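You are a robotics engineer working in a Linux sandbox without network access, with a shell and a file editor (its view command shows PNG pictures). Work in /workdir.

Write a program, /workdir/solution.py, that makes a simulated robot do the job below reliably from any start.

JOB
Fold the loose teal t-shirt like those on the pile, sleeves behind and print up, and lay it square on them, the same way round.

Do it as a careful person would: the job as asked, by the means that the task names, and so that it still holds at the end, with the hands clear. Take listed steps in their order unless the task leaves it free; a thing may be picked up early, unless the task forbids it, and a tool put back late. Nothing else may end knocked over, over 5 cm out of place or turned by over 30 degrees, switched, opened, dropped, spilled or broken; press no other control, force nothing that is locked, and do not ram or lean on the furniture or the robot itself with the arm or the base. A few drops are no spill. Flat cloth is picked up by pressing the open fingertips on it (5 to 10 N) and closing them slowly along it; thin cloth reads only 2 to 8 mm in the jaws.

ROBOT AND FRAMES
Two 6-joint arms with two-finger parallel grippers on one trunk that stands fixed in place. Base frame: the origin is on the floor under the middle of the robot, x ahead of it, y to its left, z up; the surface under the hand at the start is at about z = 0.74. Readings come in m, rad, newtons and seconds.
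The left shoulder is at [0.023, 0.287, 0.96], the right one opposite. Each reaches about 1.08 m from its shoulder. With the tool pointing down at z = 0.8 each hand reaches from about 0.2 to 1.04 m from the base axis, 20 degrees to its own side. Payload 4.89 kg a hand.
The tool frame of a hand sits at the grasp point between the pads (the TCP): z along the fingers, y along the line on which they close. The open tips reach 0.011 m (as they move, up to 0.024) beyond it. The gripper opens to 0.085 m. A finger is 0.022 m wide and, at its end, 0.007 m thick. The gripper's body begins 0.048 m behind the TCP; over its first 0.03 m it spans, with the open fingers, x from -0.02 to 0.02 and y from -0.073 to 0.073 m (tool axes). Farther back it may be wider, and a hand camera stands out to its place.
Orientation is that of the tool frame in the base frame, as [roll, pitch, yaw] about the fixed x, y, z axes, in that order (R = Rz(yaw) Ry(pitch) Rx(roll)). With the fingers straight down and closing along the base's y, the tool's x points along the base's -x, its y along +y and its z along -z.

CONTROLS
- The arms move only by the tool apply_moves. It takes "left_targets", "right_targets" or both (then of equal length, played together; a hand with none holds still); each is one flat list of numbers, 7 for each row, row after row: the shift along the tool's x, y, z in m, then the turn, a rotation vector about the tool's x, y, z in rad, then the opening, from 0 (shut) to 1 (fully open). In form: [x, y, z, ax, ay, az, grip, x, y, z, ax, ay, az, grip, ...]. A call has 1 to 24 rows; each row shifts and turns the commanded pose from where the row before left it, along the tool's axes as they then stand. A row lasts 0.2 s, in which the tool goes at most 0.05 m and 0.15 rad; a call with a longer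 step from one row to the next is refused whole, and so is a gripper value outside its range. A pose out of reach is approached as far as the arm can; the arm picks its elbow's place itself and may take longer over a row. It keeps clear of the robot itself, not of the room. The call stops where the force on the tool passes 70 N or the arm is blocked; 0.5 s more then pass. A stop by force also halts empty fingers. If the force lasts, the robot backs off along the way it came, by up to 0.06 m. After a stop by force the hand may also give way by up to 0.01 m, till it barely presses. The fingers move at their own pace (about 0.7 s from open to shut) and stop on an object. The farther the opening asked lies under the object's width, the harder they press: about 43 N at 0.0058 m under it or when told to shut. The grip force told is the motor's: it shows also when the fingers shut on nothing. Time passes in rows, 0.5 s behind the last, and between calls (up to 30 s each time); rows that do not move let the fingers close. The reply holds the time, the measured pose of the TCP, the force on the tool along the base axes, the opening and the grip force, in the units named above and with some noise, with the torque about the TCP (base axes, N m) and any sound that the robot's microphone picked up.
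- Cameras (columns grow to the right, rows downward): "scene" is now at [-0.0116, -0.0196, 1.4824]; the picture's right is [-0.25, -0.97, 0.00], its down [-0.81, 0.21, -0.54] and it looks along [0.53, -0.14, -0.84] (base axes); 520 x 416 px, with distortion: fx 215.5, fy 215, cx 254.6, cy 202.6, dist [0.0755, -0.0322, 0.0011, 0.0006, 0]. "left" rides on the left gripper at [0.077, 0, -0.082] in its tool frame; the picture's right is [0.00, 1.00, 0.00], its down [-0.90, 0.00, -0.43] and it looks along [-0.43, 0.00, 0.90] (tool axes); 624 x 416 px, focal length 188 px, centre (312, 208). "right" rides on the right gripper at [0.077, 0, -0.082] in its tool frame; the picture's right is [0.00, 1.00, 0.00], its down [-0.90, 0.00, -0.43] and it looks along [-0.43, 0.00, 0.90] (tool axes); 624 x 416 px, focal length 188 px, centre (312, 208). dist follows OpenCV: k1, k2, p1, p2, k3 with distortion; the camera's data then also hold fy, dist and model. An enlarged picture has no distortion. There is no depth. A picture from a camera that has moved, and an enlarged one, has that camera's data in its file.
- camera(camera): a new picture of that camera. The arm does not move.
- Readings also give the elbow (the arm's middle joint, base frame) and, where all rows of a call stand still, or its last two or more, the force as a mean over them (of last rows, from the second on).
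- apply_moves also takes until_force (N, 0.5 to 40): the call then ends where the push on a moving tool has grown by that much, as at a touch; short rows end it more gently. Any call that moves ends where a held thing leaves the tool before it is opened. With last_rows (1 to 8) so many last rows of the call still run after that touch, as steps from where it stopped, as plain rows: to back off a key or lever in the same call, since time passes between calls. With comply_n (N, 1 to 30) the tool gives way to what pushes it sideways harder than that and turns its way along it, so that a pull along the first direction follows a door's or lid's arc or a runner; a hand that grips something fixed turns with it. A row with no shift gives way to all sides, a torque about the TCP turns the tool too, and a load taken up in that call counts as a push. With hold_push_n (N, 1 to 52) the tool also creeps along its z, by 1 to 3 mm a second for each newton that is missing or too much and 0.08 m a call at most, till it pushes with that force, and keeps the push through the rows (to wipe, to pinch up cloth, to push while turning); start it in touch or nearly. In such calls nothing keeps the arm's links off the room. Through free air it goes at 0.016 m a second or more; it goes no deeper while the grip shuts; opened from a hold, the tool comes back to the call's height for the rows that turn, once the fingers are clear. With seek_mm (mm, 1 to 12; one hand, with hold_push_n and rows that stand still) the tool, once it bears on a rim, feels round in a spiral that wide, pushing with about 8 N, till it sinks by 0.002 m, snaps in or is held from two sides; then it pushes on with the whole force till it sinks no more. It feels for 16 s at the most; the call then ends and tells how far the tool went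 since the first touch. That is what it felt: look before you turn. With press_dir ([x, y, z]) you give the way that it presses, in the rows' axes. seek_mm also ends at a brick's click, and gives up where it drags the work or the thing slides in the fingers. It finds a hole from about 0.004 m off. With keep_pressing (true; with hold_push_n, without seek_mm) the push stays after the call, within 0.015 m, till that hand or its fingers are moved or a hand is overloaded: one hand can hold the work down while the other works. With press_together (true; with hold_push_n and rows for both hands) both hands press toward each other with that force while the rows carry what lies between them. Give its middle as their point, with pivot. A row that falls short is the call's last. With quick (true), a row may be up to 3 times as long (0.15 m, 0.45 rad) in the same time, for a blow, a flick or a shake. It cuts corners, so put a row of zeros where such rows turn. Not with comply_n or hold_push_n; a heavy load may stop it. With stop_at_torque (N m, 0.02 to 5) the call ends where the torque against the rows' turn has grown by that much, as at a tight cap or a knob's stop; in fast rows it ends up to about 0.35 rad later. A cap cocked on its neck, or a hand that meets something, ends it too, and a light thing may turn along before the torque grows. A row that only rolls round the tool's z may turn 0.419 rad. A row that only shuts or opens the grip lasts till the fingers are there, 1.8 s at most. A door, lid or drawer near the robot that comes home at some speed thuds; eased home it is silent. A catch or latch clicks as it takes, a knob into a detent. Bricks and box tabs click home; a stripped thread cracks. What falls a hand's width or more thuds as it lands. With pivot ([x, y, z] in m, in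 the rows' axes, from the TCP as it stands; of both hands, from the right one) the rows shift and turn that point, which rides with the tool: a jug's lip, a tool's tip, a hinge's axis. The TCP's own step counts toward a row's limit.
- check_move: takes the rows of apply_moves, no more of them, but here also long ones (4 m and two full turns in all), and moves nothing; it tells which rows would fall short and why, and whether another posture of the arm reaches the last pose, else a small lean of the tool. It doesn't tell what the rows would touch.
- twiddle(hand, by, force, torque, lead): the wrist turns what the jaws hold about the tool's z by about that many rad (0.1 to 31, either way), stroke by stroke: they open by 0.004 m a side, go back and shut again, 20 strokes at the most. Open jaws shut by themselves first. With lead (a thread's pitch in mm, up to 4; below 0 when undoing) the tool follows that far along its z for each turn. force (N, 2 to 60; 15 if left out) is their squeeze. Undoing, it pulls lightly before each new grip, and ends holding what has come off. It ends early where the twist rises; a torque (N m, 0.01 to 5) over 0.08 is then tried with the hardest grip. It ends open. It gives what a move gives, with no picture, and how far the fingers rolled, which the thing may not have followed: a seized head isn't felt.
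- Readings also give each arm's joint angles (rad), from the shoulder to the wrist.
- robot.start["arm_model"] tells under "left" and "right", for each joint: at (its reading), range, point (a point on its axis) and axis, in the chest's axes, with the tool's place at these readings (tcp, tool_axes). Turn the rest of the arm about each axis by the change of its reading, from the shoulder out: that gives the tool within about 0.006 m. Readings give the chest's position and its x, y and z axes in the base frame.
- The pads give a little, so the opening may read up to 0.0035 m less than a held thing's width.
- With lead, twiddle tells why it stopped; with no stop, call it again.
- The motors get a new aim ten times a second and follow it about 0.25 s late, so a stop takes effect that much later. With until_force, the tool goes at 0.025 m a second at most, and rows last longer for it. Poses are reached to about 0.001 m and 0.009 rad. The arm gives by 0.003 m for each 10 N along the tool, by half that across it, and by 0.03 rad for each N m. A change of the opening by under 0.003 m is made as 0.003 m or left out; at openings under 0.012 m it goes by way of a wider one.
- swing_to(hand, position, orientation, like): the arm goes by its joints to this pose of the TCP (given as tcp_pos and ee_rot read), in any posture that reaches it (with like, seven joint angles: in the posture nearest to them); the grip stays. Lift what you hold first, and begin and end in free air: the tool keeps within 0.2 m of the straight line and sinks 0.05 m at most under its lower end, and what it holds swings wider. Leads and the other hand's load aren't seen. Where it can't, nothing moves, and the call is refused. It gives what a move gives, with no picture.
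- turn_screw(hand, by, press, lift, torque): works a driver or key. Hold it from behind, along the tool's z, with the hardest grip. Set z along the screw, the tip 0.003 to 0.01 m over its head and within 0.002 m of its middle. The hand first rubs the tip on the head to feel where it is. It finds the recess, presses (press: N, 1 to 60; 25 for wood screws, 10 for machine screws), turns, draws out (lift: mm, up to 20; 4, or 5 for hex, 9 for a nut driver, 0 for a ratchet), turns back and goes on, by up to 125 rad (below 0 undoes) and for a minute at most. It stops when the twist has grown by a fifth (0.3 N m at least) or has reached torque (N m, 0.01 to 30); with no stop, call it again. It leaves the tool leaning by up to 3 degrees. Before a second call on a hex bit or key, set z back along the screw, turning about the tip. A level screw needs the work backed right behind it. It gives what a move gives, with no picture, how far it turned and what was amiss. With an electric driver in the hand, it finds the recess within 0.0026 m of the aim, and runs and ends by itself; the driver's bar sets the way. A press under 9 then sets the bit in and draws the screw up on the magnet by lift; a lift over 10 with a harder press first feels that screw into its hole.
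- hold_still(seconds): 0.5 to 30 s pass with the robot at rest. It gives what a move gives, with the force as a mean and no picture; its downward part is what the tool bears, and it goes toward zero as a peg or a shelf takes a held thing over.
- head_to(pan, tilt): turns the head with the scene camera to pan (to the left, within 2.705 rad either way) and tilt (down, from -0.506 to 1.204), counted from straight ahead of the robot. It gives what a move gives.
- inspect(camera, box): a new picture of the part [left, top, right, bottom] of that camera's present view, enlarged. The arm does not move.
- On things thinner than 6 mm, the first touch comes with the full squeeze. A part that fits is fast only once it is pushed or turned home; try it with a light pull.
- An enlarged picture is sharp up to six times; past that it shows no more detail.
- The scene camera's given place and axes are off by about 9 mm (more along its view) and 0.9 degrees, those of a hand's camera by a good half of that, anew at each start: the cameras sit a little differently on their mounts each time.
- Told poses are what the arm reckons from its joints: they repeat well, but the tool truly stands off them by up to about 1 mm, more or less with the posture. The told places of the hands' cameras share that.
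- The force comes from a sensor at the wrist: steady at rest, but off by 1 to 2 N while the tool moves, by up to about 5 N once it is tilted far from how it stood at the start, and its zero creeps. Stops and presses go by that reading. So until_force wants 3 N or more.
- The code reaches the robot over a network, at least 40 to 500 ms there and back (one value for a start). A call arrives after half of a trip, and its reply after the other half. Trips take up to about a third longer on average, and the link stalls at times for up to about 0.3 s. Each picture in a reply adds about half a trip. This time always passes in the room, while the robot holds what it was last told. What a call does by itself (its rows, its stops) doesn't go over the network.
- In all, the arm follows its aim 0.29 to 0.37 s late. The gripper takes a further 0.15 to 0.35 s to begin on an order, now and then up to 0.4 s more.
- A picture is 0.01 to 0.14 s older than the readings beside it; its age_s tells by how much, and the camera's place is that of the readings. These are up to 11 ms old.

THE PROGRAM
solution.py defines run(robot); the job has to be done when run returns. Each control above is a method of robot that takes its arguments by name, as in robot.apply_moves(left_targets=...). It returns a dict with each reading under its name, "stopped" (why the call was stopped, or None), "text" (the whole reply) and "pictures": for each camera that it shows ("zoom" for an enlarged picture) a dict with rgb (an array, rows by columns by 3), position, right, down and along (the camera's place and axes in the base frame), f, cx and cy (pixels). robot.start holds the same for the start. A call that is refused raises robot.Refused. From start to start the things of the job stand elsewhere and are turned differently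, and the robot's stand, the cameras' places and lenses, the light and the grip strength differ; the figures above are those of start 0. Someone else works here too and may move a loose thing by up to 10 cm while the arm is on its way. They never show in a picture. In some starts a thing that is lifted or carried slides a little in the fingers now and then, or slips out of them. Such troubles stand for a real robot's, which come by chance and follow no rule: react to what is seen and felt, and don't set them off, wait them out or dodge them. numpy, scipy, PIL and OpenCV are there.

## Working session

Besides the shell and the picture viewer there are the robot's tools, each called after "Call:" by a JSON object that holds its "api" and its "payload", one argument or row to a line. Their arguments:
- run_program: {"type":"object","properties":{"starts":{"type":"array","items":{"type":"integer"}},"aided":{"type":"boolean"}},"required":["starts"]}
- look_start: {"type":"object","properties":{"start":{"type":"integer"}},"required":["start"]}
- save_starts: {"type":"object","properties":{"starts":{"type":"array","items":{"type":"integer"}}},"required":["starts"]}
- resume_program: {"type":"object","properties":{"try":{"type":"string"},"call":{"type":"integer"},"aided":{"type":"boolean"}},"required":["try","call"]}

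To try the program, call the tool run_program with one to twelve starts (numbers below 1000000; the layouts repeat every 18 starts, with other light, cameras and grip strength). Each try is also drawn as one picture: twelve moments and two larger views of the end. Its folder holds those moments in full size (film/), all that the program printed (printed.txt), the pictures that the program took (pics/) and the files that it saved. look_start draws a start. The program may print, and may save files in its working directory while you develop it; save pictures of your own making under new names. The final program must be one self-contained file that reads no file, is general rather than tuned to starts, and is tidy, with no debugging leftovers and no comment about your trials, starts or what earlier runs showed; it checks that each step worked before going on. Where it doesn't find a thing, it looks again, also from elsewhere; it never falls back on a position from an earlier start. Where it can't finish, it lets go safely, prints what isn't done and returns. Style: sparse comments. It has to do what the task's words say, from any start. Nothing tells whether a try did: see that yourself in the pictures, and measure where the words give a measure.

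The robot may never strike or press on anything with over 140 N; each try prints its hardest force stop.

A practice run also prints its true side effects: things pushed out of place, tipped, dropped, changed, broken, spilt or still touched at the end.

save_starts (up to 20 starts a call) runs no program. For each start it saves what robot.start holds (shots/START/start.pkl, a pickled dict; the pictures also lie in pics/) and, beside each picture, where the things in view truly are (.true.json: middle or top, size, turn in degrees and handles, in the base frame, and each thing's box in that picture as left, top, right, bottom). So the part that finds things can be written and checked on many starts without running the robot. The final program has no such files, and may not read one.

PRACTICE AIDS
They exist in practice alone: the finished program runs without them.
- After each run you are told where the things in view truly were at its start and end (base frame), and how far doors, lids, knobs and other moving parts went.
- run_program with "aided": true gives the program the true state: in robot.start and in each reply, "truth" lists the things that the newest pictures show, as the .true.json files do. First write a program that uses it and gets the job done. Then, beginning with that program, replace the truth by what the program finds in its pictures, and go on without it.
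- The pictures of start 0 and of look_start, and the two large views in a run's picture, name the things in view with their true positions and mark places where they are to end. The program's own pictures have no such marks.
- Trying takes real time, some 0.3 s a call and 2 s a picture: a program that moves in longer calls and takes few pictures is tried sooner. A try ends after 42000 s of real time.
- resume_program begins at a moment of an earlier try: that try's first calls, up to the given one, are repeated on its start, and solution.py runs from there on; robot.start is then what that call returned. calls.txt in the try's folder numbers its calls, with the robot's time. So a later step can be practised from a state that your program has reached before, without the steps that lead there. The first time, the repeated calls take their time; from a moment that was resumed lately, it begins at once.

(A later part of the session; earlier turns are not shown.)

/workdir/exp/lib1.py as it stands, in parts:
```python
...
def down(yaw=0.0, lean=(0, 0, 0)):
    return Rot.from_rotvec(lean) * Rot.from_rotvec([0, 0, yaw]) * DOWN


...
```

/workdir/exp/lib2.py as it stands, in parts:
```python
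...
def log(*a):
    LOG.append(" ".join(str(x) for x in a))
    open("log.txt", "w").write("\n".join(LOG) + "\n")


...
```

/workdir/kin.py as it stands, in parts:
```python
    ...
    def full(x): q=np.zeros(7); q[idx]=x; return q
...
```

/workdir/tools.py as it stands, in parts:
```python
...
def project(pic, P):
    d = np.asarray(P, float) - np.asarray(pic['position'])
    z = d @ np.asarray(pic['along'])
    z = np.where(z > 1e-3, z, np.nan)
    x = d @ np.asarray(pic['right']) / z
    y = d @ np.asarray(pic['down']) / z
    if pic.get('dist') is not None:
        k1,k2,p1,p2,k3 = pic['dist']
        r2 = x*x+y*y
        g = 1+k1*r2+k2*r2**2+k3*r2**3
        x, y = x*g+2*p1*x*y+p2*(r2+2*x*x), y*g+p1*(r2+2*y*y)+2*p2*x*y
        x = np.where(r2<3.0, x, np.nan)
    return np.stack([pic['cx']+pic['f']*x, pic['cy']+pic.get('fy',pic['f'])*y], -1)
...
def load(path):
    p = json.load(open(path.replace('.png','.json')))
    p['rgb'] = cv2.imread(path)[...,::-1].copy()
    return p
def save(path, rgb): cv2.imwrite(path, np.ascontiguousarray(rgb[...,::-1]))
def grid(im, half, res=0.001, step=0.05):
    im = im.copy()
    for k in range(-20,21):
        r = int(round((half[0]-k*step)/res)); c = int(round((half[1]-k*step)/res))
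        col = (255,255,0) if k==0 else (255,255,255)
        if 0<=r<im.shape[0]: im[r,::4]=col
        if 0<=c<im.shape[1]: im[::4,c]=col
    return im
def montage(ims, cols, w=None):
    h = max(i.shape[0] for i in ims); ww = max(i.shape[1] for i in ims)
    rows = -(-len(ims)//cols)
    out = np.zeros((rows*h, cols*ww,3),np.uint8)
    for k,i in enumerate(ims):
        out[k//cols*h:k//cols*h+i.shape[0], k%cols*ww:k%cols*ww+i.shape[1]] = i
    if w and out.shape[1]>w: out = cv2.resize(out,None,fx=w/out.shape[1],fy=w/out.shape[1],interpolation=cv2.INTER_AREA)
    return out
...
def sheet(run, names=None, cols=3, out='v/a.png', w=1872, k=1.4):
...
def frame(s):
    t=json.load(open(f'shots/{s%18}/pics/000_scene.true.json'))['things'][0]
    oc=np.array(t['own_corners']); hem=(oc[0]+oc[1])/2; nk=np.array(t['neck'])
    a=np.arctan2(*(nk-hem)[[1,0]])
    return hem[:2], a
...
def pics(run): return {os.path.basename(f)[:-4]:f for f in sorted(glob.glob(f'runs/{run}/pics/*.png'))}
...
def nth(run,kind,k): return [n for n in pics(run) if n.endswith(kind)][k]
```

Call:
{"api": "run_program", "payload": {
  "starts": [18,20,21,23,24,25,26,28,29,30,32,33],
  "aided": true
}}

```text
start 18: the program ran to its end; ended at 29 s after 22 calls; force stops 0; side effects: none; picture: runs/007_start18/film.png
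truly, at the start (base frame, m): teal recital t-shirt middle [0.651, -0.127, 0.742], its own corners (two of the hem, then the upper outer ends) [[0.408, -0.331, 0.742], [0.376, 0.032, 0.743], [0.753, 0.158, 0.743], [0.801, -0.389, 0.743]], the middle of its top edge [0.874, -0.107, 0.742], 100% lying open; folded recital t-shirt middle [0.595, -0.554, 0.792], turned -96.0 degrees; folded recital t-shirt middle [0.597, -0.565, 0.771], turned -95.0 degrees; folded recital t-shirt middle [0.603, -0.562, 0.75], turned -98.0 degrees
truly, at the end (base frame, m): teal recital t-shirt middle [0.651, -0.127, 0.742], its own corners (two of the hem, then the upper outer ends) [[0.408, -0.331, 0.742], [0.376, 0.032, 0.743], [0.753, 0.158, 0.743], [0.801, -0.389, 0.743]], the middle of its top edge [0.874, -0.107, 0.742], 100% lying open; folded recital t-shirt middle [0.595, -0.554, 0.792], turned -96.0 degrees; folded recital t-shirt middle [0.597, -0.565, 0.771], turned -95.0 degrees; folded recital t-shirt middle [0.603, -0.562, 0.75], turned -98.0 degrees

start 20: the program ran to its end; ended at 30 s after 22 calls; force stops 0; side effects: none; picture: runs/007_start20/film.png
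truly, at the start (base frame, m): teal recital t-shirt middle [0.591, 0.088, 0.742], its own corners (two of the hem, then the upper outer ends) [[0.351, -0.119, 0.742], [0.314, 0.244, 0.743], [0.69, 0.374, 0.743], [0.744, -0.173, 0.743]], the middle of its top edge [0.814, 0.11, 0.742], 100% lying open; folded recital t-shirt middle [0.487, -0.368, 0.792], turned -115.0 degrees; folded recital t-shirt middle [0.486, -0.375, 0.771], turned -114.0 degrees; folded recital t-shirt middle [0.494, -0.369, 0.75], turned -116.0 degrees
truly, at the end (base frame, m): teal recital t-shirt middle [0.591, 0.088, 0.742], its own corners (two of the hem, then the upper outer ends) [[0.351, -0.119, 0.742], [0.314, 0.244, 0.743], [0.69, 0.374, 0.743], [0.744, -0.173, 0.743]], the middle of its top edge [0.814, 0.11, 0.742], 100% lying open; folded recital t-shirt middle [0.487, -0.368, 0.792], turned -115.0 degrees; folded recital t-shirt middle [0.486, -0.375, 0.771], turned -114.0 degrees; folded recital t-shirt middle [0.494, -0.369, 0.75], turned -116.0 degrees

start 21: the program ran to its end; ended at 35 s after 22 calls; force stops 0; side effects: none; picture: runs/007_start21/film.png
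truly, at the start (base frame, m): teal recital t-shirt middle [0.518, -0.027, 0.742], its own corners (two of the hem, then the upper outer ends) [[0.266, -0.219, 0.742], [0.252, 0.146, 0.743], [0.634, 0.252, 0.743], [0.655, -0.296, 0.743]], the middle of its top edge [0.742, -0.018, 0.742], 100% lying open; folded recital t-shirt middle [0.389, -0.459, 0.792], turned -91.0 degrees; folded recital t-shirt middle [0.392, -0.465, 0.771], turned -90.0 degrees; folded recital t-shirt middle [0.396, -0.461, 0.75], turned -92.0 degrees
truly, at the end (base frame, m): teal recital t-shirt middle [0.518, -0.027, 0.742], its own corners (two of the hem, then the upper outer ends) [[0.266, -0.219, 0.742], [0.252, 0.146, 0.743], [0.634, 0.252, 0.743], [0.655, -0.296, 0.743]], the middle of its top edge [0.742, -0.018, 0.742], 100% lying open; folded recital t-shirt middle [0.389, -0.459, 0.792], turned -91.0 degrees; folded recital t-shirt middle [0.392, -0.465, 0.771], turned -90.0 degrees; folded recital t-shirt middle [0.396, -0.461, 0.75], turned -92.0 degrees

start 23: the program ran to its end; ended at 28 s after 22 calls; force stops 0; side effects: none; picture: runs/007_start23/film.png
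truly, at the start (base frame, m): teal recital t-shirt middle [0.606, -0.091, 0.742], its own corners (two of the hem, then the upper outer ends) [[0.369, -0.302, 0.742], [0.327, 0.06, 0.743], [0.7, 0.197, 0.743], [0.764, -0.348, 0.743]], the middle of its top edge [0.828, -0.064, 0.742], 100% lying open; folded recital t-shirt middle [0.464, -0.593, 0.792], turned -80.0 degrees; folded recital t-shirt middle [0.471, -0.593, 0.771], turned -79.0 degrees; folded recital t-shirt middle [0.475, -0.586, 0.75], turned -82.0 degrees
truly, at the end (base frame, m): teal recital t-shirt middle [0.606, -0.091, 0.742], its own corners (two of the hem, then the upper outer ends) [[0.369, -0.302, 0.742], [0.327, 0.06, 0.743], [0.7, 0.197, 0.743], [0.764, -0.348, 0.743]], the middle of its top edge [0.828, -0.064, 0.742], 100% lying open; folded recital t-shirt middle [0.464, -0.593, 0.792], turned -80.0 degrees; folded recital t-shirt middle [0.471, -0.593, 0.771], turned -79.0 degrees; folded recital t-shirt middle [0.475, -0.586, 0.75], turned -82.0 degrees

start 24: the program ran to its end; ended at 27 s after 22 calls; force stops 0; side effects: none; picture: runs/007_start24/film.png
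truly, at the start (base frame, m): teal recital t-shirt middle [0.549, 0.077, 0.742], its own corners (two of the hem, then the upper outer ends) [[0.283, -0.097, 0.742], [0.296, 0.268, 0.743], [0.685, 0.347, 0.743], [0.667, -0.202, 0.743]], the middle of its top edge [0.773, 0.069, 0.742], 100% lying open; folded recital t-shirt middle [0.482, -0.454, 0.792], turned -120.0 degrees; folded recital t-shirt middle [0.48, -0.457, 0.771], turned -119.0 degrees; folded recital t-shirt middle [0.488, -0.455, 0.75], turned -122.0 degrees
truly, at the end (base frame, m): teal recital t-shirt middle [0.549, 0.077, 0.742], its own corners (two of the hem, then the upper outer ends) [[0.283, -0.097, 0.742], [0.296, 0.268, 0.743], [0.685, 0.347, 0.743], [0.667, -0.202, 0.743]], the middle of its top edge [0.773, 0.069, 0.742], 100% lying open; folded recital t-shirt middle [0.482, -0.454, 0.792], turned -120.0 degrees; folded recital t-shirt middle [0.48, -0.457, 0.771], turned -119.0 degrees; folded recital t-shirt middle [0.488, -0.455, 0.75], turned -122.0 degrees

start 25: the program ran to its end; ended at 32 s after 22 calls; force stops 0; side effects: none; picture: runs/007_start25/film.png
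truly, at the start (base frame, m): teal recital t-shirt middle [0.627, -0.046, 0.742], its own corners (two of the hem, then the upper outer ends) [[0.353, -0.206, 0.742], [0.383, 0.158, 0.743], [0.776, 0.217, 0.743], [0.73, -0.33, 0.743]], the middle of its top edge [0.85, -0.064, 0.742], 100% lying open; folded recital t-shirt middle [0.493, -0.503, 0.792], turned -67.0 degrees; folded recital t-shirt middle [0.499, -0.509, 0.771], turned -66.0 degrees; folded recital t-shirt middle [0.502, -0.5, 0.75], turned -69.0 degrees
truly, at the end (base frame, m): teal recital t-shirt middle [0.627, -0.046, 0.742], its own corners (two of the hem, then the upper outer ends) [[0.353, -0.206, 0.742], [0.383, 0.158, 0.743], [0.776, 0.217, 0.743], [0.73, -0.33, 0.743]], the middle of its top edge [0.85, -0.064, 0.742], 100% lying open; folded recital t-shirt middle [0.493, -0.503, 0.792], turned -67.0 degrees; folded recital t-shirt middle [0.499, -0.509, 0.771], turned -66.0 degrees; folded recital t-shirt middle [0.502, -0.5, 0.75], turned -69.0 degrees

start 26: the program ran to its end; ended at 30 s after 22 calls; force stops 0; side effects: none; picture: runs/007_start26/film.png
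truly, at the start (base frame, m): teal recital t-shirt middle [0.584, 0.118, 0.742], its own corners (two of the hem, then the upper outer ends) [[0.389, -0.133, 0.742], [0.282, 0.215, 0.743], [0.624, 0.417, 0.743], [0.786, -0.107, 0.743]], the middle of its top edge [0.798, 0.184, 0.742], 100% lying open; folded recital t-shirt middle [0.488, -0.333, 0.792], turned -92.0 degrees; folded recital t-shirt middle [0.49, -0.341, 0.771], turned -91.0 degrees; folded recital t-shirt middle [0.496, -0.337, 0.75], turned -94.0 degrees
truly, at the end (base frame, m): teal recital t-shirt middle [0.584, 0.118, 0.742], its own corners (two of the hem, then the upper outer ends) [[0.389, -0.133, 0.742], [0.282, 0.215, 0.743], [0.624, 0.417, 0.743], [0.786, -0.107, 0.743]], the middle of its top edge [0.798, 0.184, 0.742], 100% lying open; folded recital t-shirt middle [0.488, -0.333, 0.792], turned -92.0 degrees; folded recital t-shirt middle [0.49, -0.341, 0.771], turned -91.0 degrees; folded recital t-shirt middle [0.496, -0.337, 0.75], turned -94.0 degrees

start 28: the program ran to its end; ended at 34 s after 22 calls; force stops 0; side effects: none; picture: runs/007_start28/film.png
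truly, at the start (base frame, m): teal recital t-shirt middle [0.521, 0.0, 0.742], its own corners (two of the hem, then the upper outer ends) [[0.244, -0.154, 0.742], [0.282, 0.209, 0.743], [0.676, 0.26, 0.743], [0.618, -0.286, 0.743]], the middle of its top edge [0.744, -0.023, 0.742], 100% lying open; folded recital t-shirt middle [0.414, -0.474, 0.792], turned -86.0 degrees; folded recital t-shirt middle [0.42, -0.476, 0.771], turned -85.0 degrees; folded recital t-shirt middle [0.425, -0.472, 0.75], turned -88.0 degrees
truly, at the end (base frame, m): teal recital t-shirt middle [0.521, 0.0, 0.742], its own corners (two of the hem, then the upper outer ends) [[0.244, -0.154, 0.742], [0.282, 0.209, 0.743], [0.676, 0.26, 0.743], [0.618, -0.286, 0.743]], the middle of its top edge [0.744, -0.023, 0.742], 100% lying open; folded recital t-shirt middle [0.414, -0.474, 0.792], turned -86.0 degrees; folded recital t-shirt middle [0.42, -0.476, 0.771], turned -85.0 degrees; folded recital t-shirt middle [0.425, -0.472, 0.75], turned -88.0 degrees

start 29: the program ran to its end; ended at 30 s after 22 calls; force stops 0; side effects: none; picture: runs/007_start29/film.png
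truly, at the start (base frame, m): teal recital t-shirt middle [0.548, 0.122, 0.742], its own corners (two of the hem, then the upper outer ends) [[0.366, -0.138, 0.742], [0.242, 0.205, 0.743], [0.574, 0.423, 0.743], [0.761, -0.093, 0.743]], the middle of its top edge [0.759, 0.198, 0.742], 100% lying open; folded recital t-shirt middle [0.423, -0.293, 0.792], turned -73.0 degrees; folded recital t-shirt middle [0.43, -0.295, 0.771], turned -72.0 degrees; folded recital t-shirt middle [0.433, -0.285, 0.75], turned -75.0 degrees
truly, at the end (base frame, m): teal recital t-shirt middle [0.548, 0.122, 0.742], its own corners (two of the hem, then the upper outer ends) [[0.366, -0.138, 0.742], [0.242, 0.205, 0.743], [0.574, 0.423, 0.743], [0.761, -0.093, 0.743]], the middle of its top edge [0.759, 0.198, 0.742], 100% lying open; folded recital t-shirt middle [0.423, -0.293, 0.792], turned -73.0 degrees; folded recital t-shirt middle [0.43, -0.295, 0.771], turned -72.0 degrees; folded recital t-shirt middle [0.433, -0.285, 0.75], turned -75.0 degrees

start 30: the program ran to its end; ended at 33 s after 22 calls; force stops 0; side effects: none; picture: runs/007_start30/film.png
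truly, at the start (base frame, m): teal recital t-shirt middle [0.583, -0.043, 0.742], its own corners (two of the hem, then the upper outer ends) [[0.332, -0.236, 0.742], [0.316, 0.128, 0.743], [0.698, 0.237, 0.743], [0.722, -0.311, 0.743]], the middle of its top edge [0.807, -0.033, 0.742], 100% lying open; folded recital t-shirt middle [0.51, -0.444, 0.792], turned -69.0 degrees; folded recital t-shirt middle [0.516, -0.449, 0.771], turned -68.0 degrees; folded recital t-shirt middle [0.52, -0.439, 0.75], turned -71.0 degrees
truly, at the end (base frame, m): teal recital t-shirt middle [0.583, -0.043, 0.742], its own corners (two of the hem, then the upper outer ends) [[0.332, -0.236, 0.742], [0.316, 0.128, 0.743], [0.698, 0.237, 0.743], [0.722, -0.311, 0.743]], the middle of its top edge [0.807, -0.033, 0.742], 100% lying open; folded recital t-shirt middle [0.51, -0.444, 0.792], turned -69.0 degrees; folded recital t-shirt middle [0.516, -0.449, 0.771], turned -68.0 degrees; folded recital t-shirt middle [0.52, -0.439, 0.75], turned -71.0 degrees

start 32: the program ran to its end; ended at 39 s after 22 calls; force stops 0; side effects: none; picture: runs/007_start32/film.png
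truly, at the start (base frame, m): teal recital t-shirt middle [0.508, 0.022, 0.742], its own corners (two of the hem, then the upper outer ends) [[0.244, -0.154, 0.742], [0.253, 0.21, 0.743], [0.642, 0.293, 0.743], [0.628, -0.256, 0.743]], the middle of its top edge [0.732, 0.016, 0.742], 100% lying open; folded recital t-shirt middle [0.467, -0.484, 0.792], turned -118.0 degrees; folded recital t-shirt middle [0.465, -0.487, 0.771], turned -117.0 degrees; folded recital t-shirt middle [0.473, -0.485, 0.75], turned -120.0 degrees
truly, at the end (base frame, m): teal recital t-shirt middle [0.508, 0.022, 0.742], its own corners (two of the hem, then the upper outer ends) [[0.244, -0.154, 0.742], [0.253, 0.21, 0.743], [0.642, 0.293, 0.743], [0.628, -0.256, 0.743]], the middle of its top edge [0.732, 0.016, 0.742], 100% lying open; folded recital t-shirt middle [0.467, -0.484, 0.792], turned -118.0 degrees; folded recital t-shirt middle [0.465, -0.487, 0.771], turned -117.0 degrees; folded recital t-shirt middle [0.473, -0.485, 0.75], turned -120.0 degrees

start 33: the program ran to its end; ended at 30 s after 22 calls; force stops 0; side effects: none; picture: runs/007_start33/film.png
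truly, at the start (base frame, m): teal recital t-shirt middle [0.642, -0.079, 0.742], its own corners (two of the hem, then the upper outer ends) [[0.402, -0.287, 0.742], [0.365, 0.076, 0.743], [0.74, 0.207, 0.743], [0.796, -0.339, 0.743]], the middle of its top edge [0.865, -0.056, 0.742], 100% lying open; folded recital t-shirt middle [0.524, -0.447, 0.792], turned -97.0 degrees; folded recital t-shirt middle [0.526, -0.458, 0.771], turned -96.0 degrees; folded recital t-shirt middle [0.532, -0.455, 0.75], turned -98.0 degrees
truly, at the end (base frame, m): teal recital t-shirt middle [0.642, -0.079, 0.742], its own corners (two of the hem, then the upper outer ends) [[0.402, -0.287, 0.742], [0.365, 0.076, 0.743], [0.74, 0.207, 0.743], [0.796, -0.339, 0.743]], the middle of its top edge [0.865, -0.056, 0.742], 100% lying open; folded recital t-shirt middle [0.524, -0.447, 0.792], turned -97.0 degrees; folded recital t-shirt middle [0.526, -0.458, 0.771], turned -96.0 degrees; folded recital t-shirt middle [0.532, -0.455, 0.75], turned -98.0 degrees
```

Call:
{"api": "save_starts", "payload": {
  "starts": [18,19,20,21,22,23,24,25,26,27,28,29,30,31,32,33,34,35,41,46]
}}

```text
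shots/18: start.pkl, pics/000_scene.true.json, pics/000_right.true.json, pics/000_left.true.json
shots/19: start.pkl, pics/000_scene.true.json, pics/000_right.true.json, pics/000_left.true.json
shots/20: start.pkl, pics/000_scene.true.json, pics/000_right.true.json, pics/000_left.true.json
shots/21: start.pkl, pics/000_scene.true.json, pics/000_right.true.json, pics/000_left.true.json
shots/22: start.pkl, pics/000_scene.true.json, pics/000_right.true.json, pics/000_left.true.json
shots/23: start.pkl, pics/000_scene.true.json, pics/000_right.true.json, pics/000_left.true.json
shots/24: start.pkl, pics/000_scene.true.json, pics/000_right.true.json, pics/000_left.true.json
shots/25: start.pkl, pics/000_scene.true.json, pics/000_right.true.json, pics/000_left.true.json
shots/26: start.pkl, pics/000_scene.true.json, pics/000_right.true.json, pics/000_left.true.json
shots/27: start.pkl, pics/000_scene.true.json, pics/000_right.true.json, pics/000_left.true.json
shots/28: start.pkl, pics/000_scene.true.json, pics/000_right.true.json, pics/000_left.true.json
shots/29: start.pkl, pics/000_scene.true.json, pics/000_right.true.json, pics/000_left.true.json
shots/30: start.pkl, pics/000_scene.true.json, pics/000_right.true.json, pics/000_left.true.json
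shots/31: start.pkl, pics/000_scene.true.json, pics/000_right.true.json, pics/000_left.true.json
shots/32: start.pkl, pics/000_scene.true.json, pics/000_right.true.json, pics/000_left.true.json
shots/33: start.pkl, pics/000_scene.true.json, pics/000_right.true.json, pics/000_left.true.json
shots/34: start.pkl, pics/000_scene.true.json, pics/000_right.true.json, pics/000_left.true.json
shots/35: start.pkl, pics/000_scene.true.json, pics/000_right.true.json, pics/000_left.true.json
shots/41: start.pkl, pics/000_scene.true.json, pics/000_right.true.json, pics/000_left.true.json
shots/46: start.pkl, pics/000_scene.true.json, pics/000_right.true.json, pics/000_left.true.json
```

```bash
cd /workdir; grep -hE "^(table|pile)|OFF" runs/007_start*/log.txt | cut -c1-60 | paste - - ; grep -A12 "^\[table" runs/007_start24/log.txt | cut -c1-200; python3 -c "
from tools import *
sheet('007_start24',cols=4,k=1.0)
print(list(pics('007_start24')))
"
```

```text
table 0.7395972727930461 time_s: 19.2	pile 0.8010972727930461 time_s: 27.9
table 0.7393972727930461 time_s: 19.1	pile 0.8003972727930461 time_s: 28.4
table 0.739097272793046 time_s: 23.3	pile 0.800597272793046 time_s: 32.8
table 0.7388972727930461 time_s: 17.9	pile 0.8006972727930461 time_s: 26.2
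table 0.7394972727930461 time_s: 17.8	pile 0.8007972727930461 time_s: 26.0
table 0.7394972727930461 time_s: 20.9	pile 0.8001972727930461 time_s: 30.1
table 0.7394972727930461 time_s: 19.5	pile 0.7998972727930461 time_s: 28.2
table 0.7395972727930461 time_s: 22.6	pile 0.7999972727930461 time_s: 32.3
table 0.7395972727930461 time_s: 20.6	pile 0.8002972727930461 time_s: 29.0
table 0.7394972727930461 time_s: 22.1	pile 0.8011972727930461 time_s: 31.4
table 0.7393972727930461 time_s: 26.8	pile 0.8008972727930461 time_s: 37.0
table 0.7395972727930461 time_s: 19.9	pile 0.8010972727930461 time_s: 28.7
[table] call=17 t=17.8 real=47 stop=stopped in row 16 (left hand): the force on the tool changed by as much as was asked; the commanded pose now lies on the row's line, as far along as the tool got
    left [0.4487, 0.3504, 0.764] err [0.0, 0.0, 0.0] 0.0 F [0.1, 0.4, 0.5] w 0.0 34.8
    right [0.5115, -0.4014, 1.061] err [-0.5, 0.6, 0.0] 0.002 F [0.0, 0.3, 0.1] w 0.0851 0.1
table 0.7394972727930461 time_s: 17.8
left_tcp_pos: [0.4487, 0.3504, 0.764]
left_ee_rot: [-3.14, 0.002, 1.536]
left_ft_force: [0.1, 0.4, 0.5]
left_ft_torque: [-0.06, -0.02, 0.0]
left_gripper_width: 0.0
left_gripper_force: 34.8
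left_joint angles: [-0.169, 0.286, 0.0, 2.457, 2.742, 1.569, -1.775]
left_elbow: [0.1792, 0.4329, 1.3679]
right_tcp_pos: [0.5115, -0.4014, 1.061]
['000_left', '000_right', '000_scene', '002_left', '003_right', '006_left', '007_right', '009_left', '010_right', '013_left', '014_right', '015_scene', '017_right', '018_zoom', '022_right']
```

View /workdir/v/a.png

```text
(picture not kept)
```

```bash
cd /workdir; python3 - <<'EOF'
from tools import *
rows=[]
def stat(p,s,tag):
    hem,a=frame(s); U=np.array([np.cos(a),np.sin(a)]); V=np.array([-U[1],U[0]])
    f=cv2.GaussianBlur(p['rgb'].astype(np.float32),(0,0),1)
    def at(us,vs):
        P=np.array([[*(hem+u*U+v*V),.742] for u in us for v in vs]); q=project(p,P); ok=np.isfinite(q).all(1)&(q[:,0]>0)&(q[:,1]>0)&(q[:,0]<f.shape[1]-1)&(q[:,1]<(222 if 'scene' not in tag else 415))
        q=q[ok].astype(int); return f[q[:,1],q[:,0]]
    A=at(np.linspace(.04,.44,12),np.linspace(-.14,.14,10)); B=np.r_[at(np.linspace(.05,.24,8),np.linspace(.22,.3,4)),at(np.linspace(.53,.56,2),np.linspace(-.2,.2,6))]
    if len(A)<10 or len(B)<5: return
    r=lambda X:np.log((X[:,1]+X[:,2])/2/X[:,0])
    rows.append((tag,s,np.percentile(r(A),10),np.median(r(A)),np.median(r(B)),np.median(A.mean(1)),np.median(B.mean(1)),np.median(np.log(A[:,2]/A[:,1])),np.median(np.log(B[:,2]/B[:,1]))))
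for d in glob.glob('shots/*'):
    s=int(d.split('/')[1])
    for c in('scene','left','right'): stat(load(f'{d}/pics/000_{c}.png'),s,c)
for d in glob.glob('runs/007*'):
    s=int(d.split('start')[1])
    for n,f in pics(d[5:]).items():
        if n[:3]!='000' and 'zoom' not in n: stat(load(f),s,n[4:])
for tag in('scene','left','right'):
    X=np.array([r[2:] for r in rows if r[0]==tag]); print(tag,len(X)); 
    X=np.c_[X,X[:,1]-X[:,2],X[:,3]/X[:,4]]
    print(' teal10 teal table Lteal Ltable bgteal bgtable diff Lratio'); print(np.percentile(X,[0,5,50,95,100],axis=0).round(2))
EOF
```

```text
scene 50
 teal10 teal table Lteal Ltable bgteal bgtable diff Lratio
[[ 5.0000e-02  8.0000e-02 -2.6000e-01  5.9020e+01  8.8860e+01 -7.0000e-02
  -2.3000e-01  3.2000e-01  6.0000e-01]
 [ 1.1000e-01  1.5000e-01 -2.5000e-01  5.9930e+01  9.0550e+01 -5.0000e-02
  -2.3000e-01  3.4000e-01  6.0000e-01]
 [ 1.9000e-01  2.3000e-01 -1.7000e-01  6.9160e+01  1.0884e+02  0.0000e+00
  -1.8000e-01  4.0000e-01  6.4000e-01]
 [ 2.7000e-01  3.2000e-01 -8.0000e-02  7.9730e+01  1.2699e+02  8.0000e-02
  -9.0000e-02  4.3000e-01  6.8000e-01]
 [ 3.3000e-01  3.6000e-01 -5.0000e-02  8.4310e+01  1.2920e+02  9.0000e-02
  -8.0000e-02  4.5000e-01  6.9000e-01]]
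left 86
 teal10 teal table Lteal Ltable bgteal bgtable diff Lratio
[[ 1.1000e-01  1.4000e-01 -2.7000e-01  5.1090e+01  8.1070e+01 -7.0000e-02
  -2.5000e-01  3.8000e-01  5.5000e-01]
 [ 1.4000e-01  1.7000e-01 -2.6000e-01  6.1220e+01  9.5880e+01 -6.0000e-02
  -2.4000e-01  3.9000e-01  5.8000e-01]
 [ 2.5000e-01  2.6000e-01 -1.7000e-01  7.6660e+01  1.2489e+02  0.0000e+00
  -1.8000e-01  4.3000e-01  6.2000e-01]
 [ 3.6000e-01  3.9000e-01 -3.0000e-02  8.8390e+01  1.5095e+02  1.0000e-01
  -6.0000e-02  4.8000e-01  6.6000e-01]
 [ 3.8000e-01  4.2000e-01 -1.0000e-02  1.0217e+02  1.7697e+02  1.2000e-01
  -5.0000e-02  5.0000e-01  6.8000e-01]]
right 74
 teal10 teal table Lteal Ltable bgteal bgtable diff Lratio
[[ 8.0000e-02  1.1000e-01 -2.9000e-01  6.2120e+01  8.2000e+01 -7.0000e-02
  -2.7000e-01  3.6000e-01  5.3000e-01]
 [ 1.2000e-01  1.5000e-01 -2.8000e-01  6.3640e+01  1.0010e+02 -6.0000e-02
  -2.6000e-01  3.9000e-01  5.8000e-01]
 [ 2.3000e-01  2.6000e-01 -1.9000e-01  7.5520e+01  1.2429e+02 -0.0000e+00
  -2.0000e-01  4.4000e-01  6.2000e-01]
 [ 3.3000e-01  3.7000e-01 -7.0000e-02  9.4980e+01  1.5067e+02  8.0000e-02
  -1.0000e-01  4.8000e-01  6.9000e-01]
 [ 3.5000e-01  3.8000e-01 -2.0000e-02  1.1137e+02  1.6068e+02  9.0000e-02
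  -8.0000e-02  5.1000e-01  7.6000e-01]]
```

```bash
mkdir -p /workdir/src; cd /workdir; cat > src/a_base.py <<'EOF'
"""Folds the loose t-shirt and lays it on the pile.

The shirt lies print down. Both sides are folded over its back, then the hem up to the collar. One hand turns the
packet round on the table; both take it by its fold, let it hang and lay it print up on the pile.
"""
import cv2
import numpy as np
from scipy.optimize import least_squares
from scipy.spatial.transform import Rotation as Rot

SIDE = {"left": 1, "right": -1}
Z = np.array([0.0, 0.0, 1.0])
DOWN = Rot.from_matrix([[-1, 0, 0], [0, 1, 0], [0, 0, -1]])
OPEN = 0.085

# Patterns in m: u runs toward the collar, v to the left; outlines go counter-clockwise, holes clockwise.
HALF_SHIRT = [(0, 0.1825), (0.3, 0.1825), (0.287, 0.22), (0.386, 0.2745), (0.455, 0.15), (0.485, 0.085), (0.5, 0.058),
              (0.487, 0.03), (0.484, 0)]
SHIRT = [np.array([(u, -v) for u, v in HALF_SHIRT] + HALF_SHIRT[-2::-1])]
PILE = [np.array([(-0.118, -0.094), (0.09, -0.105), (0.113, -0.07), (0.113, 0.07), (0.09, 0.105), (-0.118, 0.094)]),
        np.array([(-0.105, -0.072), (-0.105, 0.072), (-0.033, 0.072), (-0.033, -0.072)])]
PILE_LENGTH = 0.244


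class GiveUp(Exception):
    pass


class Frame:
    """A place and heading on the table; called with (u, v, z) it gives the point in the base frame."""

    def __init__(self, origin, angle):
        self.origin = np.array([origin[0], origin[1], 0.0])
        self.angle = angle
        self.U = np.array([np.cos(angle), np.sin(angle), 0.0])
        self.V = np.cross(Z, self.U)

    def __call__(self, u, v, z=0.0):
        return self.origin + np.multiply.outer(u, self.U) + np.multiply.outer(v, self.V) + z * Z

    def local(self, points):
        return (np.asarray(points) - self.origin) @ np.stack([self.U, self.V], 1)

    def moved(self, u, v, turn=0.0):
        return Frame(self(u, v), self.angle + turn)

    def tool(self, yaw=0.0, lean_u=0.0, lean_v=0.0):
        """Fingers down and closing along v at yaw 0; they lean toward +u and +v by the angles given."""
        return (Rot.from_rotvec(-self.V * lean_u) * Rot.from_rotvec(self.U * lean_v)
                * Rot.from_rotvec(Z * (self.angle + yaw)) * DOWN)
EOF
cat > src/c_eyes.py <<'EOF'


class View:
    """A picture with its camera, which is corrected by the mounting error in `mounts`."""

    def __init__(self, picture, name, mounts):
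        self.picture, self.name, self.mounts = picture, name, mounts
        self.axes = np.array([picture["right"], picture["down"], picture["along"]], float).T
        self.focal = np.array([picture["f"], picture.get("fy") or picture["f"]], float)
        self.centre = np.array([picture["cx"], picture["cy"]], float)
        self.dist = np.array(picture.get("dist") or [0] * 5, float)
        rgb = cv2.GaussianBlur(picture["rgb"].astype(np.float32), (0, 0), 0.7) + 1
        self.colours = np.dstack([rgb[..., 0], rgb[..., 1:].mean(-1)])
        if name in SIDE:
            self.colours[int(self.centre[1] + 0.075 * self.focal[1]):] = np.nan  # the fingers show below this row

    def camera(self):
        error = self.mounts[self.name]
        return self.picture["position"] + self.axes @ error[:3], self.axes @ Rot.from_rotvec(error[3:]).as_matrix()

    def rays(self, points):
        place, axes = self.camera()
        d = (points - place) @ axes
        return d / np.where(d[..., 2:] > 0.02, d[..., 2:], np.nan)

    def on_plane(self, rays, z):
        place, axes = self.camera()
        d = rays @ axes.T
        return place + d * (z - place[2]) / d[..., 2:]

    def sample(self, points):
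        """Red and blue-green at a grid of points; NaN where they aren't seen."""
        x, y, _ = np.moveaxis(self.rays(points), -1, 0)
        k1, k2, p1, p2, k3 = self.dist
        r2 = np.where(x * x + y * y < 4, x * x + y * y, np.nan)
        gain = 1 + r2 * (k1 + r2 * (k2 + r2 * k3))
        bent = np.dstack([x * gain + 2 * p1 * x * y + p2 * (r2 + 2 * x * x), y * gain + 2 * p2 * x * y + p1 * (r2 + 2 * y * y)])
        pixels = np.nan_to_num(bent * self.focal + self.centre - 0.5, nan=-9).astype(np.float32)
        return cv2.remap(self.colours, pixels, None, cv2.INTER_LINEAR, borderValue=(np.nan, np.nan))


def tealness(colours):
    return np.log(colours[..., 1] / colours[..., 0])


def paint(shape, us, vs):
    """The shape as a mask over the grid us x vs."""
    step = us[1] - us[0]
    polygons = [np.round((p[:, ::-1] - [vs[0], us[0]]) / step * 16).astype(np.int32) for p in shape]
    return cv2.fillPoly(np.zeros((len(us), len(vs)), np.uint8), polygons, 1, shift=4)


def grow(mask, cells):
    return cv2.dilate(mask, cv2.getStructuringElement(cv2.MORPH_ELLIPSE, (2 * cells + 1, 2 * cells + 1)))


def search(view, shape, z, near=None, span=0.15, turn=np.pi, avoid=None):
    """Where the shape stands out best as teal, near a frame or anywhere: its frame and the contrast."""
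    step = 0.006
    area = near or Frame((0.6, 0), 0)
    radius = np.hypot(*shape[0].T).max() + 0.03
    cells = np.arange(-int(radius / step), int(radius / step) + 1) * step
    us, vs = (np.arange(-reach - radius, reach + radius, step) for reach in ((span, span) if near else (0.5, 0.9)))
    points = area(*np.meshgrid(us, vs, indexing="ij"), z)
    teal = tealness(view.sample(points))
    if avoid is not None:
        teal[avoid(points)] = np.nan
    seen = np.isfinite(teal)
    if not seen.any():
        return None, 0.0
    teal = np.where(seen, np.clip(teal - np.percentile(teal[seen], 40), -0.05, 0.4) - 0.1, 0).astype(np.float32)
    best = (None, 0.0)
    for angle in np.arange(-turn, turn, 0.06):
        c, s = np.cos(angle), np.sin(angle)
        inside = paint([p @ [[c, s], [-s, c]] for p in shape], cells, cells)
        ring = grow(inside, 4) - inside
        score = cv2.matchTemplate(teal, (inside / inside.sum() - ring / ring.sum()).astype(np.float32), cv2.TM_CCORR)
        i, j = np.unravel_index(score.argmax(), score.shape)
        if score[i, j] > best[1]:
            best = area.moved(us[i] - cells[0], vs[j] - cells[0], angle), score[i, j]
    return best


def border(shape, spacing=0.008):
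    """Points along the shape's edges, with their outward normals."""
    points, normals = [], []
    for polygon in shape:
        for a, b in zip(polygon, np.roll(polygon, -1, 0)):
            length = np.linalg.norm(b - a)
            for t in np.arange(0.008, length - 0.007, spacing) / length:
                points.append(a + t * (b - a))
                normals.append(np.array([b[1] - a[1], a[0] - b[0]]) / length)
    return np.array(points), np.array(normals)


def edges(view, frame, points, normals, z, span):
    """How far along each normal the teal ends; NaN where no such edge shows within the span."""
    offsets = np.arange(-span - 0.008, span + 0.0085, 0.001)
    line = points[:, None] + offsets[:, None] * normals[:, None]
    colours = view.sample(frame(line[..., 0], line[..., 1], z))
    teal = tealness(colours)
    found = np.full(len(points), np.nan)
    for i in np.flatnonzero(np.isfinite(teal).all(1)):
        drop = np.correlate(teal[i], np.r_[np.ones(8), 0, -np.ones(8)] / 8, "valid")
        k = drop.argmax()
        inner, outer = colours[i, k:k + 3].mean(0), colours[i, k + 14:k + 17].mean(0)
        if tealness(inner) - tealness(outer) > 0.2 and 0 < k < len(drop) - 1 and outer.sum() > 0.7 * inner.sum():
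            share = colours[i, k:k + 17] @ [-outer[1], outer[0]] / (inner @ [-outer[1], outer[0]])
            found[i] = offsets[k] + 0.001 * (np.clip(share, -0.2, 1.2).sum() - 0.5)
    return found


def fit(views, shape, z, frame, spans=(0.02, 0.006), calibrate=False):
    """Moves the frame till the shape lies on the edges seen; gives it and the share of edges that agree.

    With `calibrate` the cameras' mounting errors are fitted as well."""
    points, normals = border(shape)
    mounts = views[0].mounts
    names = sorted({view.name for view in views}) if calibrate else []
    for span in spans:
        seen = []
        for view in views:
            offsets = edges(view, frame, points, normals, z, span)
            ok = np.isfinite(offsets)
            at = points[ok] + offsets[ok, None] * normals[ok]
            seen.append((view, view.rays(frame(at[:, 0], at[:, 1], z)), points[ok], normals[ok]))

        def misses(x):
            mounts.update(zip(names, x[3:].reshape(-1, 6)))
            guess = frame.moved(*x[:3])
            return np.concatenate([((guess.local(v.on_plane(r, z)) - p) * n).sum(1) for v, r, p, n in seen]
                                  + [x[:3] * 0.01, x[3:] * np.tile([0.15] * 3 + [0.1] * 3, len(names))])

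        x = np.concatenate([np.zeros(3)] + [mounts[name] for name in names])
        x = least_squares(misses, x, loss="soft_l1", f_scale=0.001, x_scale=0.01).x
        agree = (np.abs(misses(x)[:-len(x)]) < 0.005).sum()
        frame = frame.moved(*x[:3])
    in_view = sum(np.isfinite(v.sample(frame(points[:, :1], points[:, 1:], z))).all(-1).sum() for v in views)
    return frame, agree / max(in_view, 12)
EOF
cat > vt1.py <<'EOF'
import time,sys
from tools import *
exec(open('src/a_base.py').read()+open('src/c_eyes.py').read())
def truth(s):
    t=json.load(open(f'shots/{s%18}/pics/000_scene.true.json'))['things']
    oc=np.array(t[0]['own_corners'])[:,:2]; T=np.array([(0,-.1825),(0,.1825),(.386,.2745),(.386,-.2745)])
    A,B=T-T.mean(0),oc-oc.mean(0); a=np.arctan2((A[:,0]*B[:,1]-A[:,1]*B[:,0]).sum(),(A*B).sum())
    return Frame(oc.mean(0)-.193*np.array([np.cos(a),np.sin(a)]),a),Frame(t[1]['centre'],np.radians(t[1]['yaw']+90))
def err(F,T,u=0): return np.r_[(T.local(F(u,0))-[u,0])*1000,np.degrees((F.angle-T.angle+np.pi)%(2*np.pi)-np.pi)].round(1)
def calib(s,use=(1,2,4)):
    run=f'007_start{s}'; P=pics(run); M={c:np.zeros(6) for c in('left','right','scene')}
    V=lambda c,k:View(load(P[nth(run,c,k)]),c,M)
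    S,sc=search(V('scene',0),SHIRT,.742)
    views=[V(c,k) for c in('left','right') for k in use]+[V('scene',1)]
    S,q=fit(views,SHIRT,.742,S,(.03,.012,.005),True)
    return S,q,M,V
if __name__=='__main__':
    np.set_printoptions(suppress=True,linewidth=200)
    ims=[]
    for s in [18,20,21,23,24,25,26,28,29,30,32,33]:
        t0=time.time(); S,q,M,V=calib(s); TS,TP=truth(s)
        print(s,err(S,TS,.25),round(q,2),(M['left']*1000).round(1),(M['right']*1000).round(1),(M['scene']*1000).round(),round(time.time()-t0,1))
        def om(v,F,u0,u1,hv,z,res):
            us,vs=np.arange(u1,u0,-res),np.arange(hv,-hv,-res); c=np.nan_to_num(v.sample(F(*np.meshgrid(us,vs,indexing='ij'),z)))
            return np.clip(np.dstack([c[...,0],c[...,1],c[...,1]])*1.4,0,255).astype(np.uint8)
        def draw(im,shape,u1,hv,res):
            for p in shape: cv2.polylines(im,[np.round(np.c_[hv-p[:,1],u1-p[:,0]]/res*16).astype(np.int32)],True,(255,0,0),1,cv2.LINE_AA,4)
            return im
        if s in(18,24):
            ims.append(draw(om(V('left',4),S,-.02,.52,.3,.742,.001),SHIRT,.52,.3,.001))
            for k in(5,6): ims.append(grid(draw(om(V('right',k),TP,-.15,.15,.15,.801,.00055),PILE,.15,.15,.00055),(.15,.15),.00055))
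    save('v/a.png',montage(ims,3))
EOF
python3 vt1.py
```

```text
18 [-1.   0.5 -0.2] 0.86 [ 14.8  -2.9  13.4  13.1 -29.6  -1.4] [ 1.   2.7  1.4  7.  19.  16.4] [-11.   2.  -3.  -2.  -9.  -3.] 1.8
20 [-1.2 -0.  -0.2] 0.86 [  6.3   5.2  -3.    5.7 -17.6   2.1] [-9.3  0.9  3.6  6.6  8.2  8.2] [  7.  -2. -17. -12.  -4.  14.] 2.1
21 [-2.4  0.2 -0. ] 0.89 [ 11.6   5.1   1.8  14.9 -17.7  -0.7] [-8.7  2.2  0.8 14.7 16.8 -2.6] [ -1.   8.  -6. -10.  -5. -13.] 2.0
23 [-2.2  1.7  0.2] 0.84 [ 3.2  1.2 10.8 -1.4 -9.3 -0.2] [-3.9  5.7  3.6 10.9 25.8  8.2] [-10.  -4.   7.  -4.  -2.  -3.] 1.8
24 [-2.6 -0.4  0. ] 0.85 [ 11.6   1.2   4.    1.5 -15.6  -9.2] [-8.4  2.9  0.   5.9 22.2  7.1] [  8.  -9. -13.   7. -22.  -4.] 1.8
25 [-2.   0.5  0. ] 0.87 [  6.3   1.6  10.5  -8.2 -19.4   4.8] [-10.2   0.6   9.2  -1.3  16.7   1.3] [  3.  -6. -22. -19.  22. -25.] 1.8
26 [-2.9  0.1 -0.1] 0.89 [  8.    3.5   8.7  -2.3 -22.6 -11.4] [-11.7   3.   14.3  11.9  10.6  -1.9] [-2. -5. -4. -7.  9.  1.] 1.6
28 [-2.3 -0.3 -0.2] 0.9 [  9.1  -0.9  -3.6   2.1 -16.5   6.5] [-13.    4.3  22.2   4.4  15.2  -2.6] [ -2.  -7.  -4. -10. -10.  -8.] 1.7
29 [-1.   1.2 -0. ] 0.84 [  5.3  -3.8  -8.8   9.6 -22.9   1.4] [-7.4  1.6  8.2 17.6  8.9 -5.4] [ 11.  21. -12.  37. -14. -17.] 1.9
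30 [-1.  -0.1 -0.1] 0.86 [ 10.7   4.    3.5   2.6 -14.7  -1.5] [-10.2   0.4  15.3   1.7  11.6  -0.7] [ -1.  -3. -22.  -4.  -4.  -2.] 1.7
32 [-1.  -0.7  0.2] 0.9 [  9.3   2.2   4.8   2.7 -23.6 -17. ] [-5.6  6.4  9.2 10.3 28.   4.6] [  8.  -3. -22.  -7.   6.   1.] 1.7
33 [-1.1 -0.3 -0.2] 0.84 [  7.7  -0.6   4.3   5.9 -13.9  -4.6] [-8.5  5.1 -4.9 10.6 18.6 10.6] [ 33.  27. -12.  33. -42.  34.] 1.8
```

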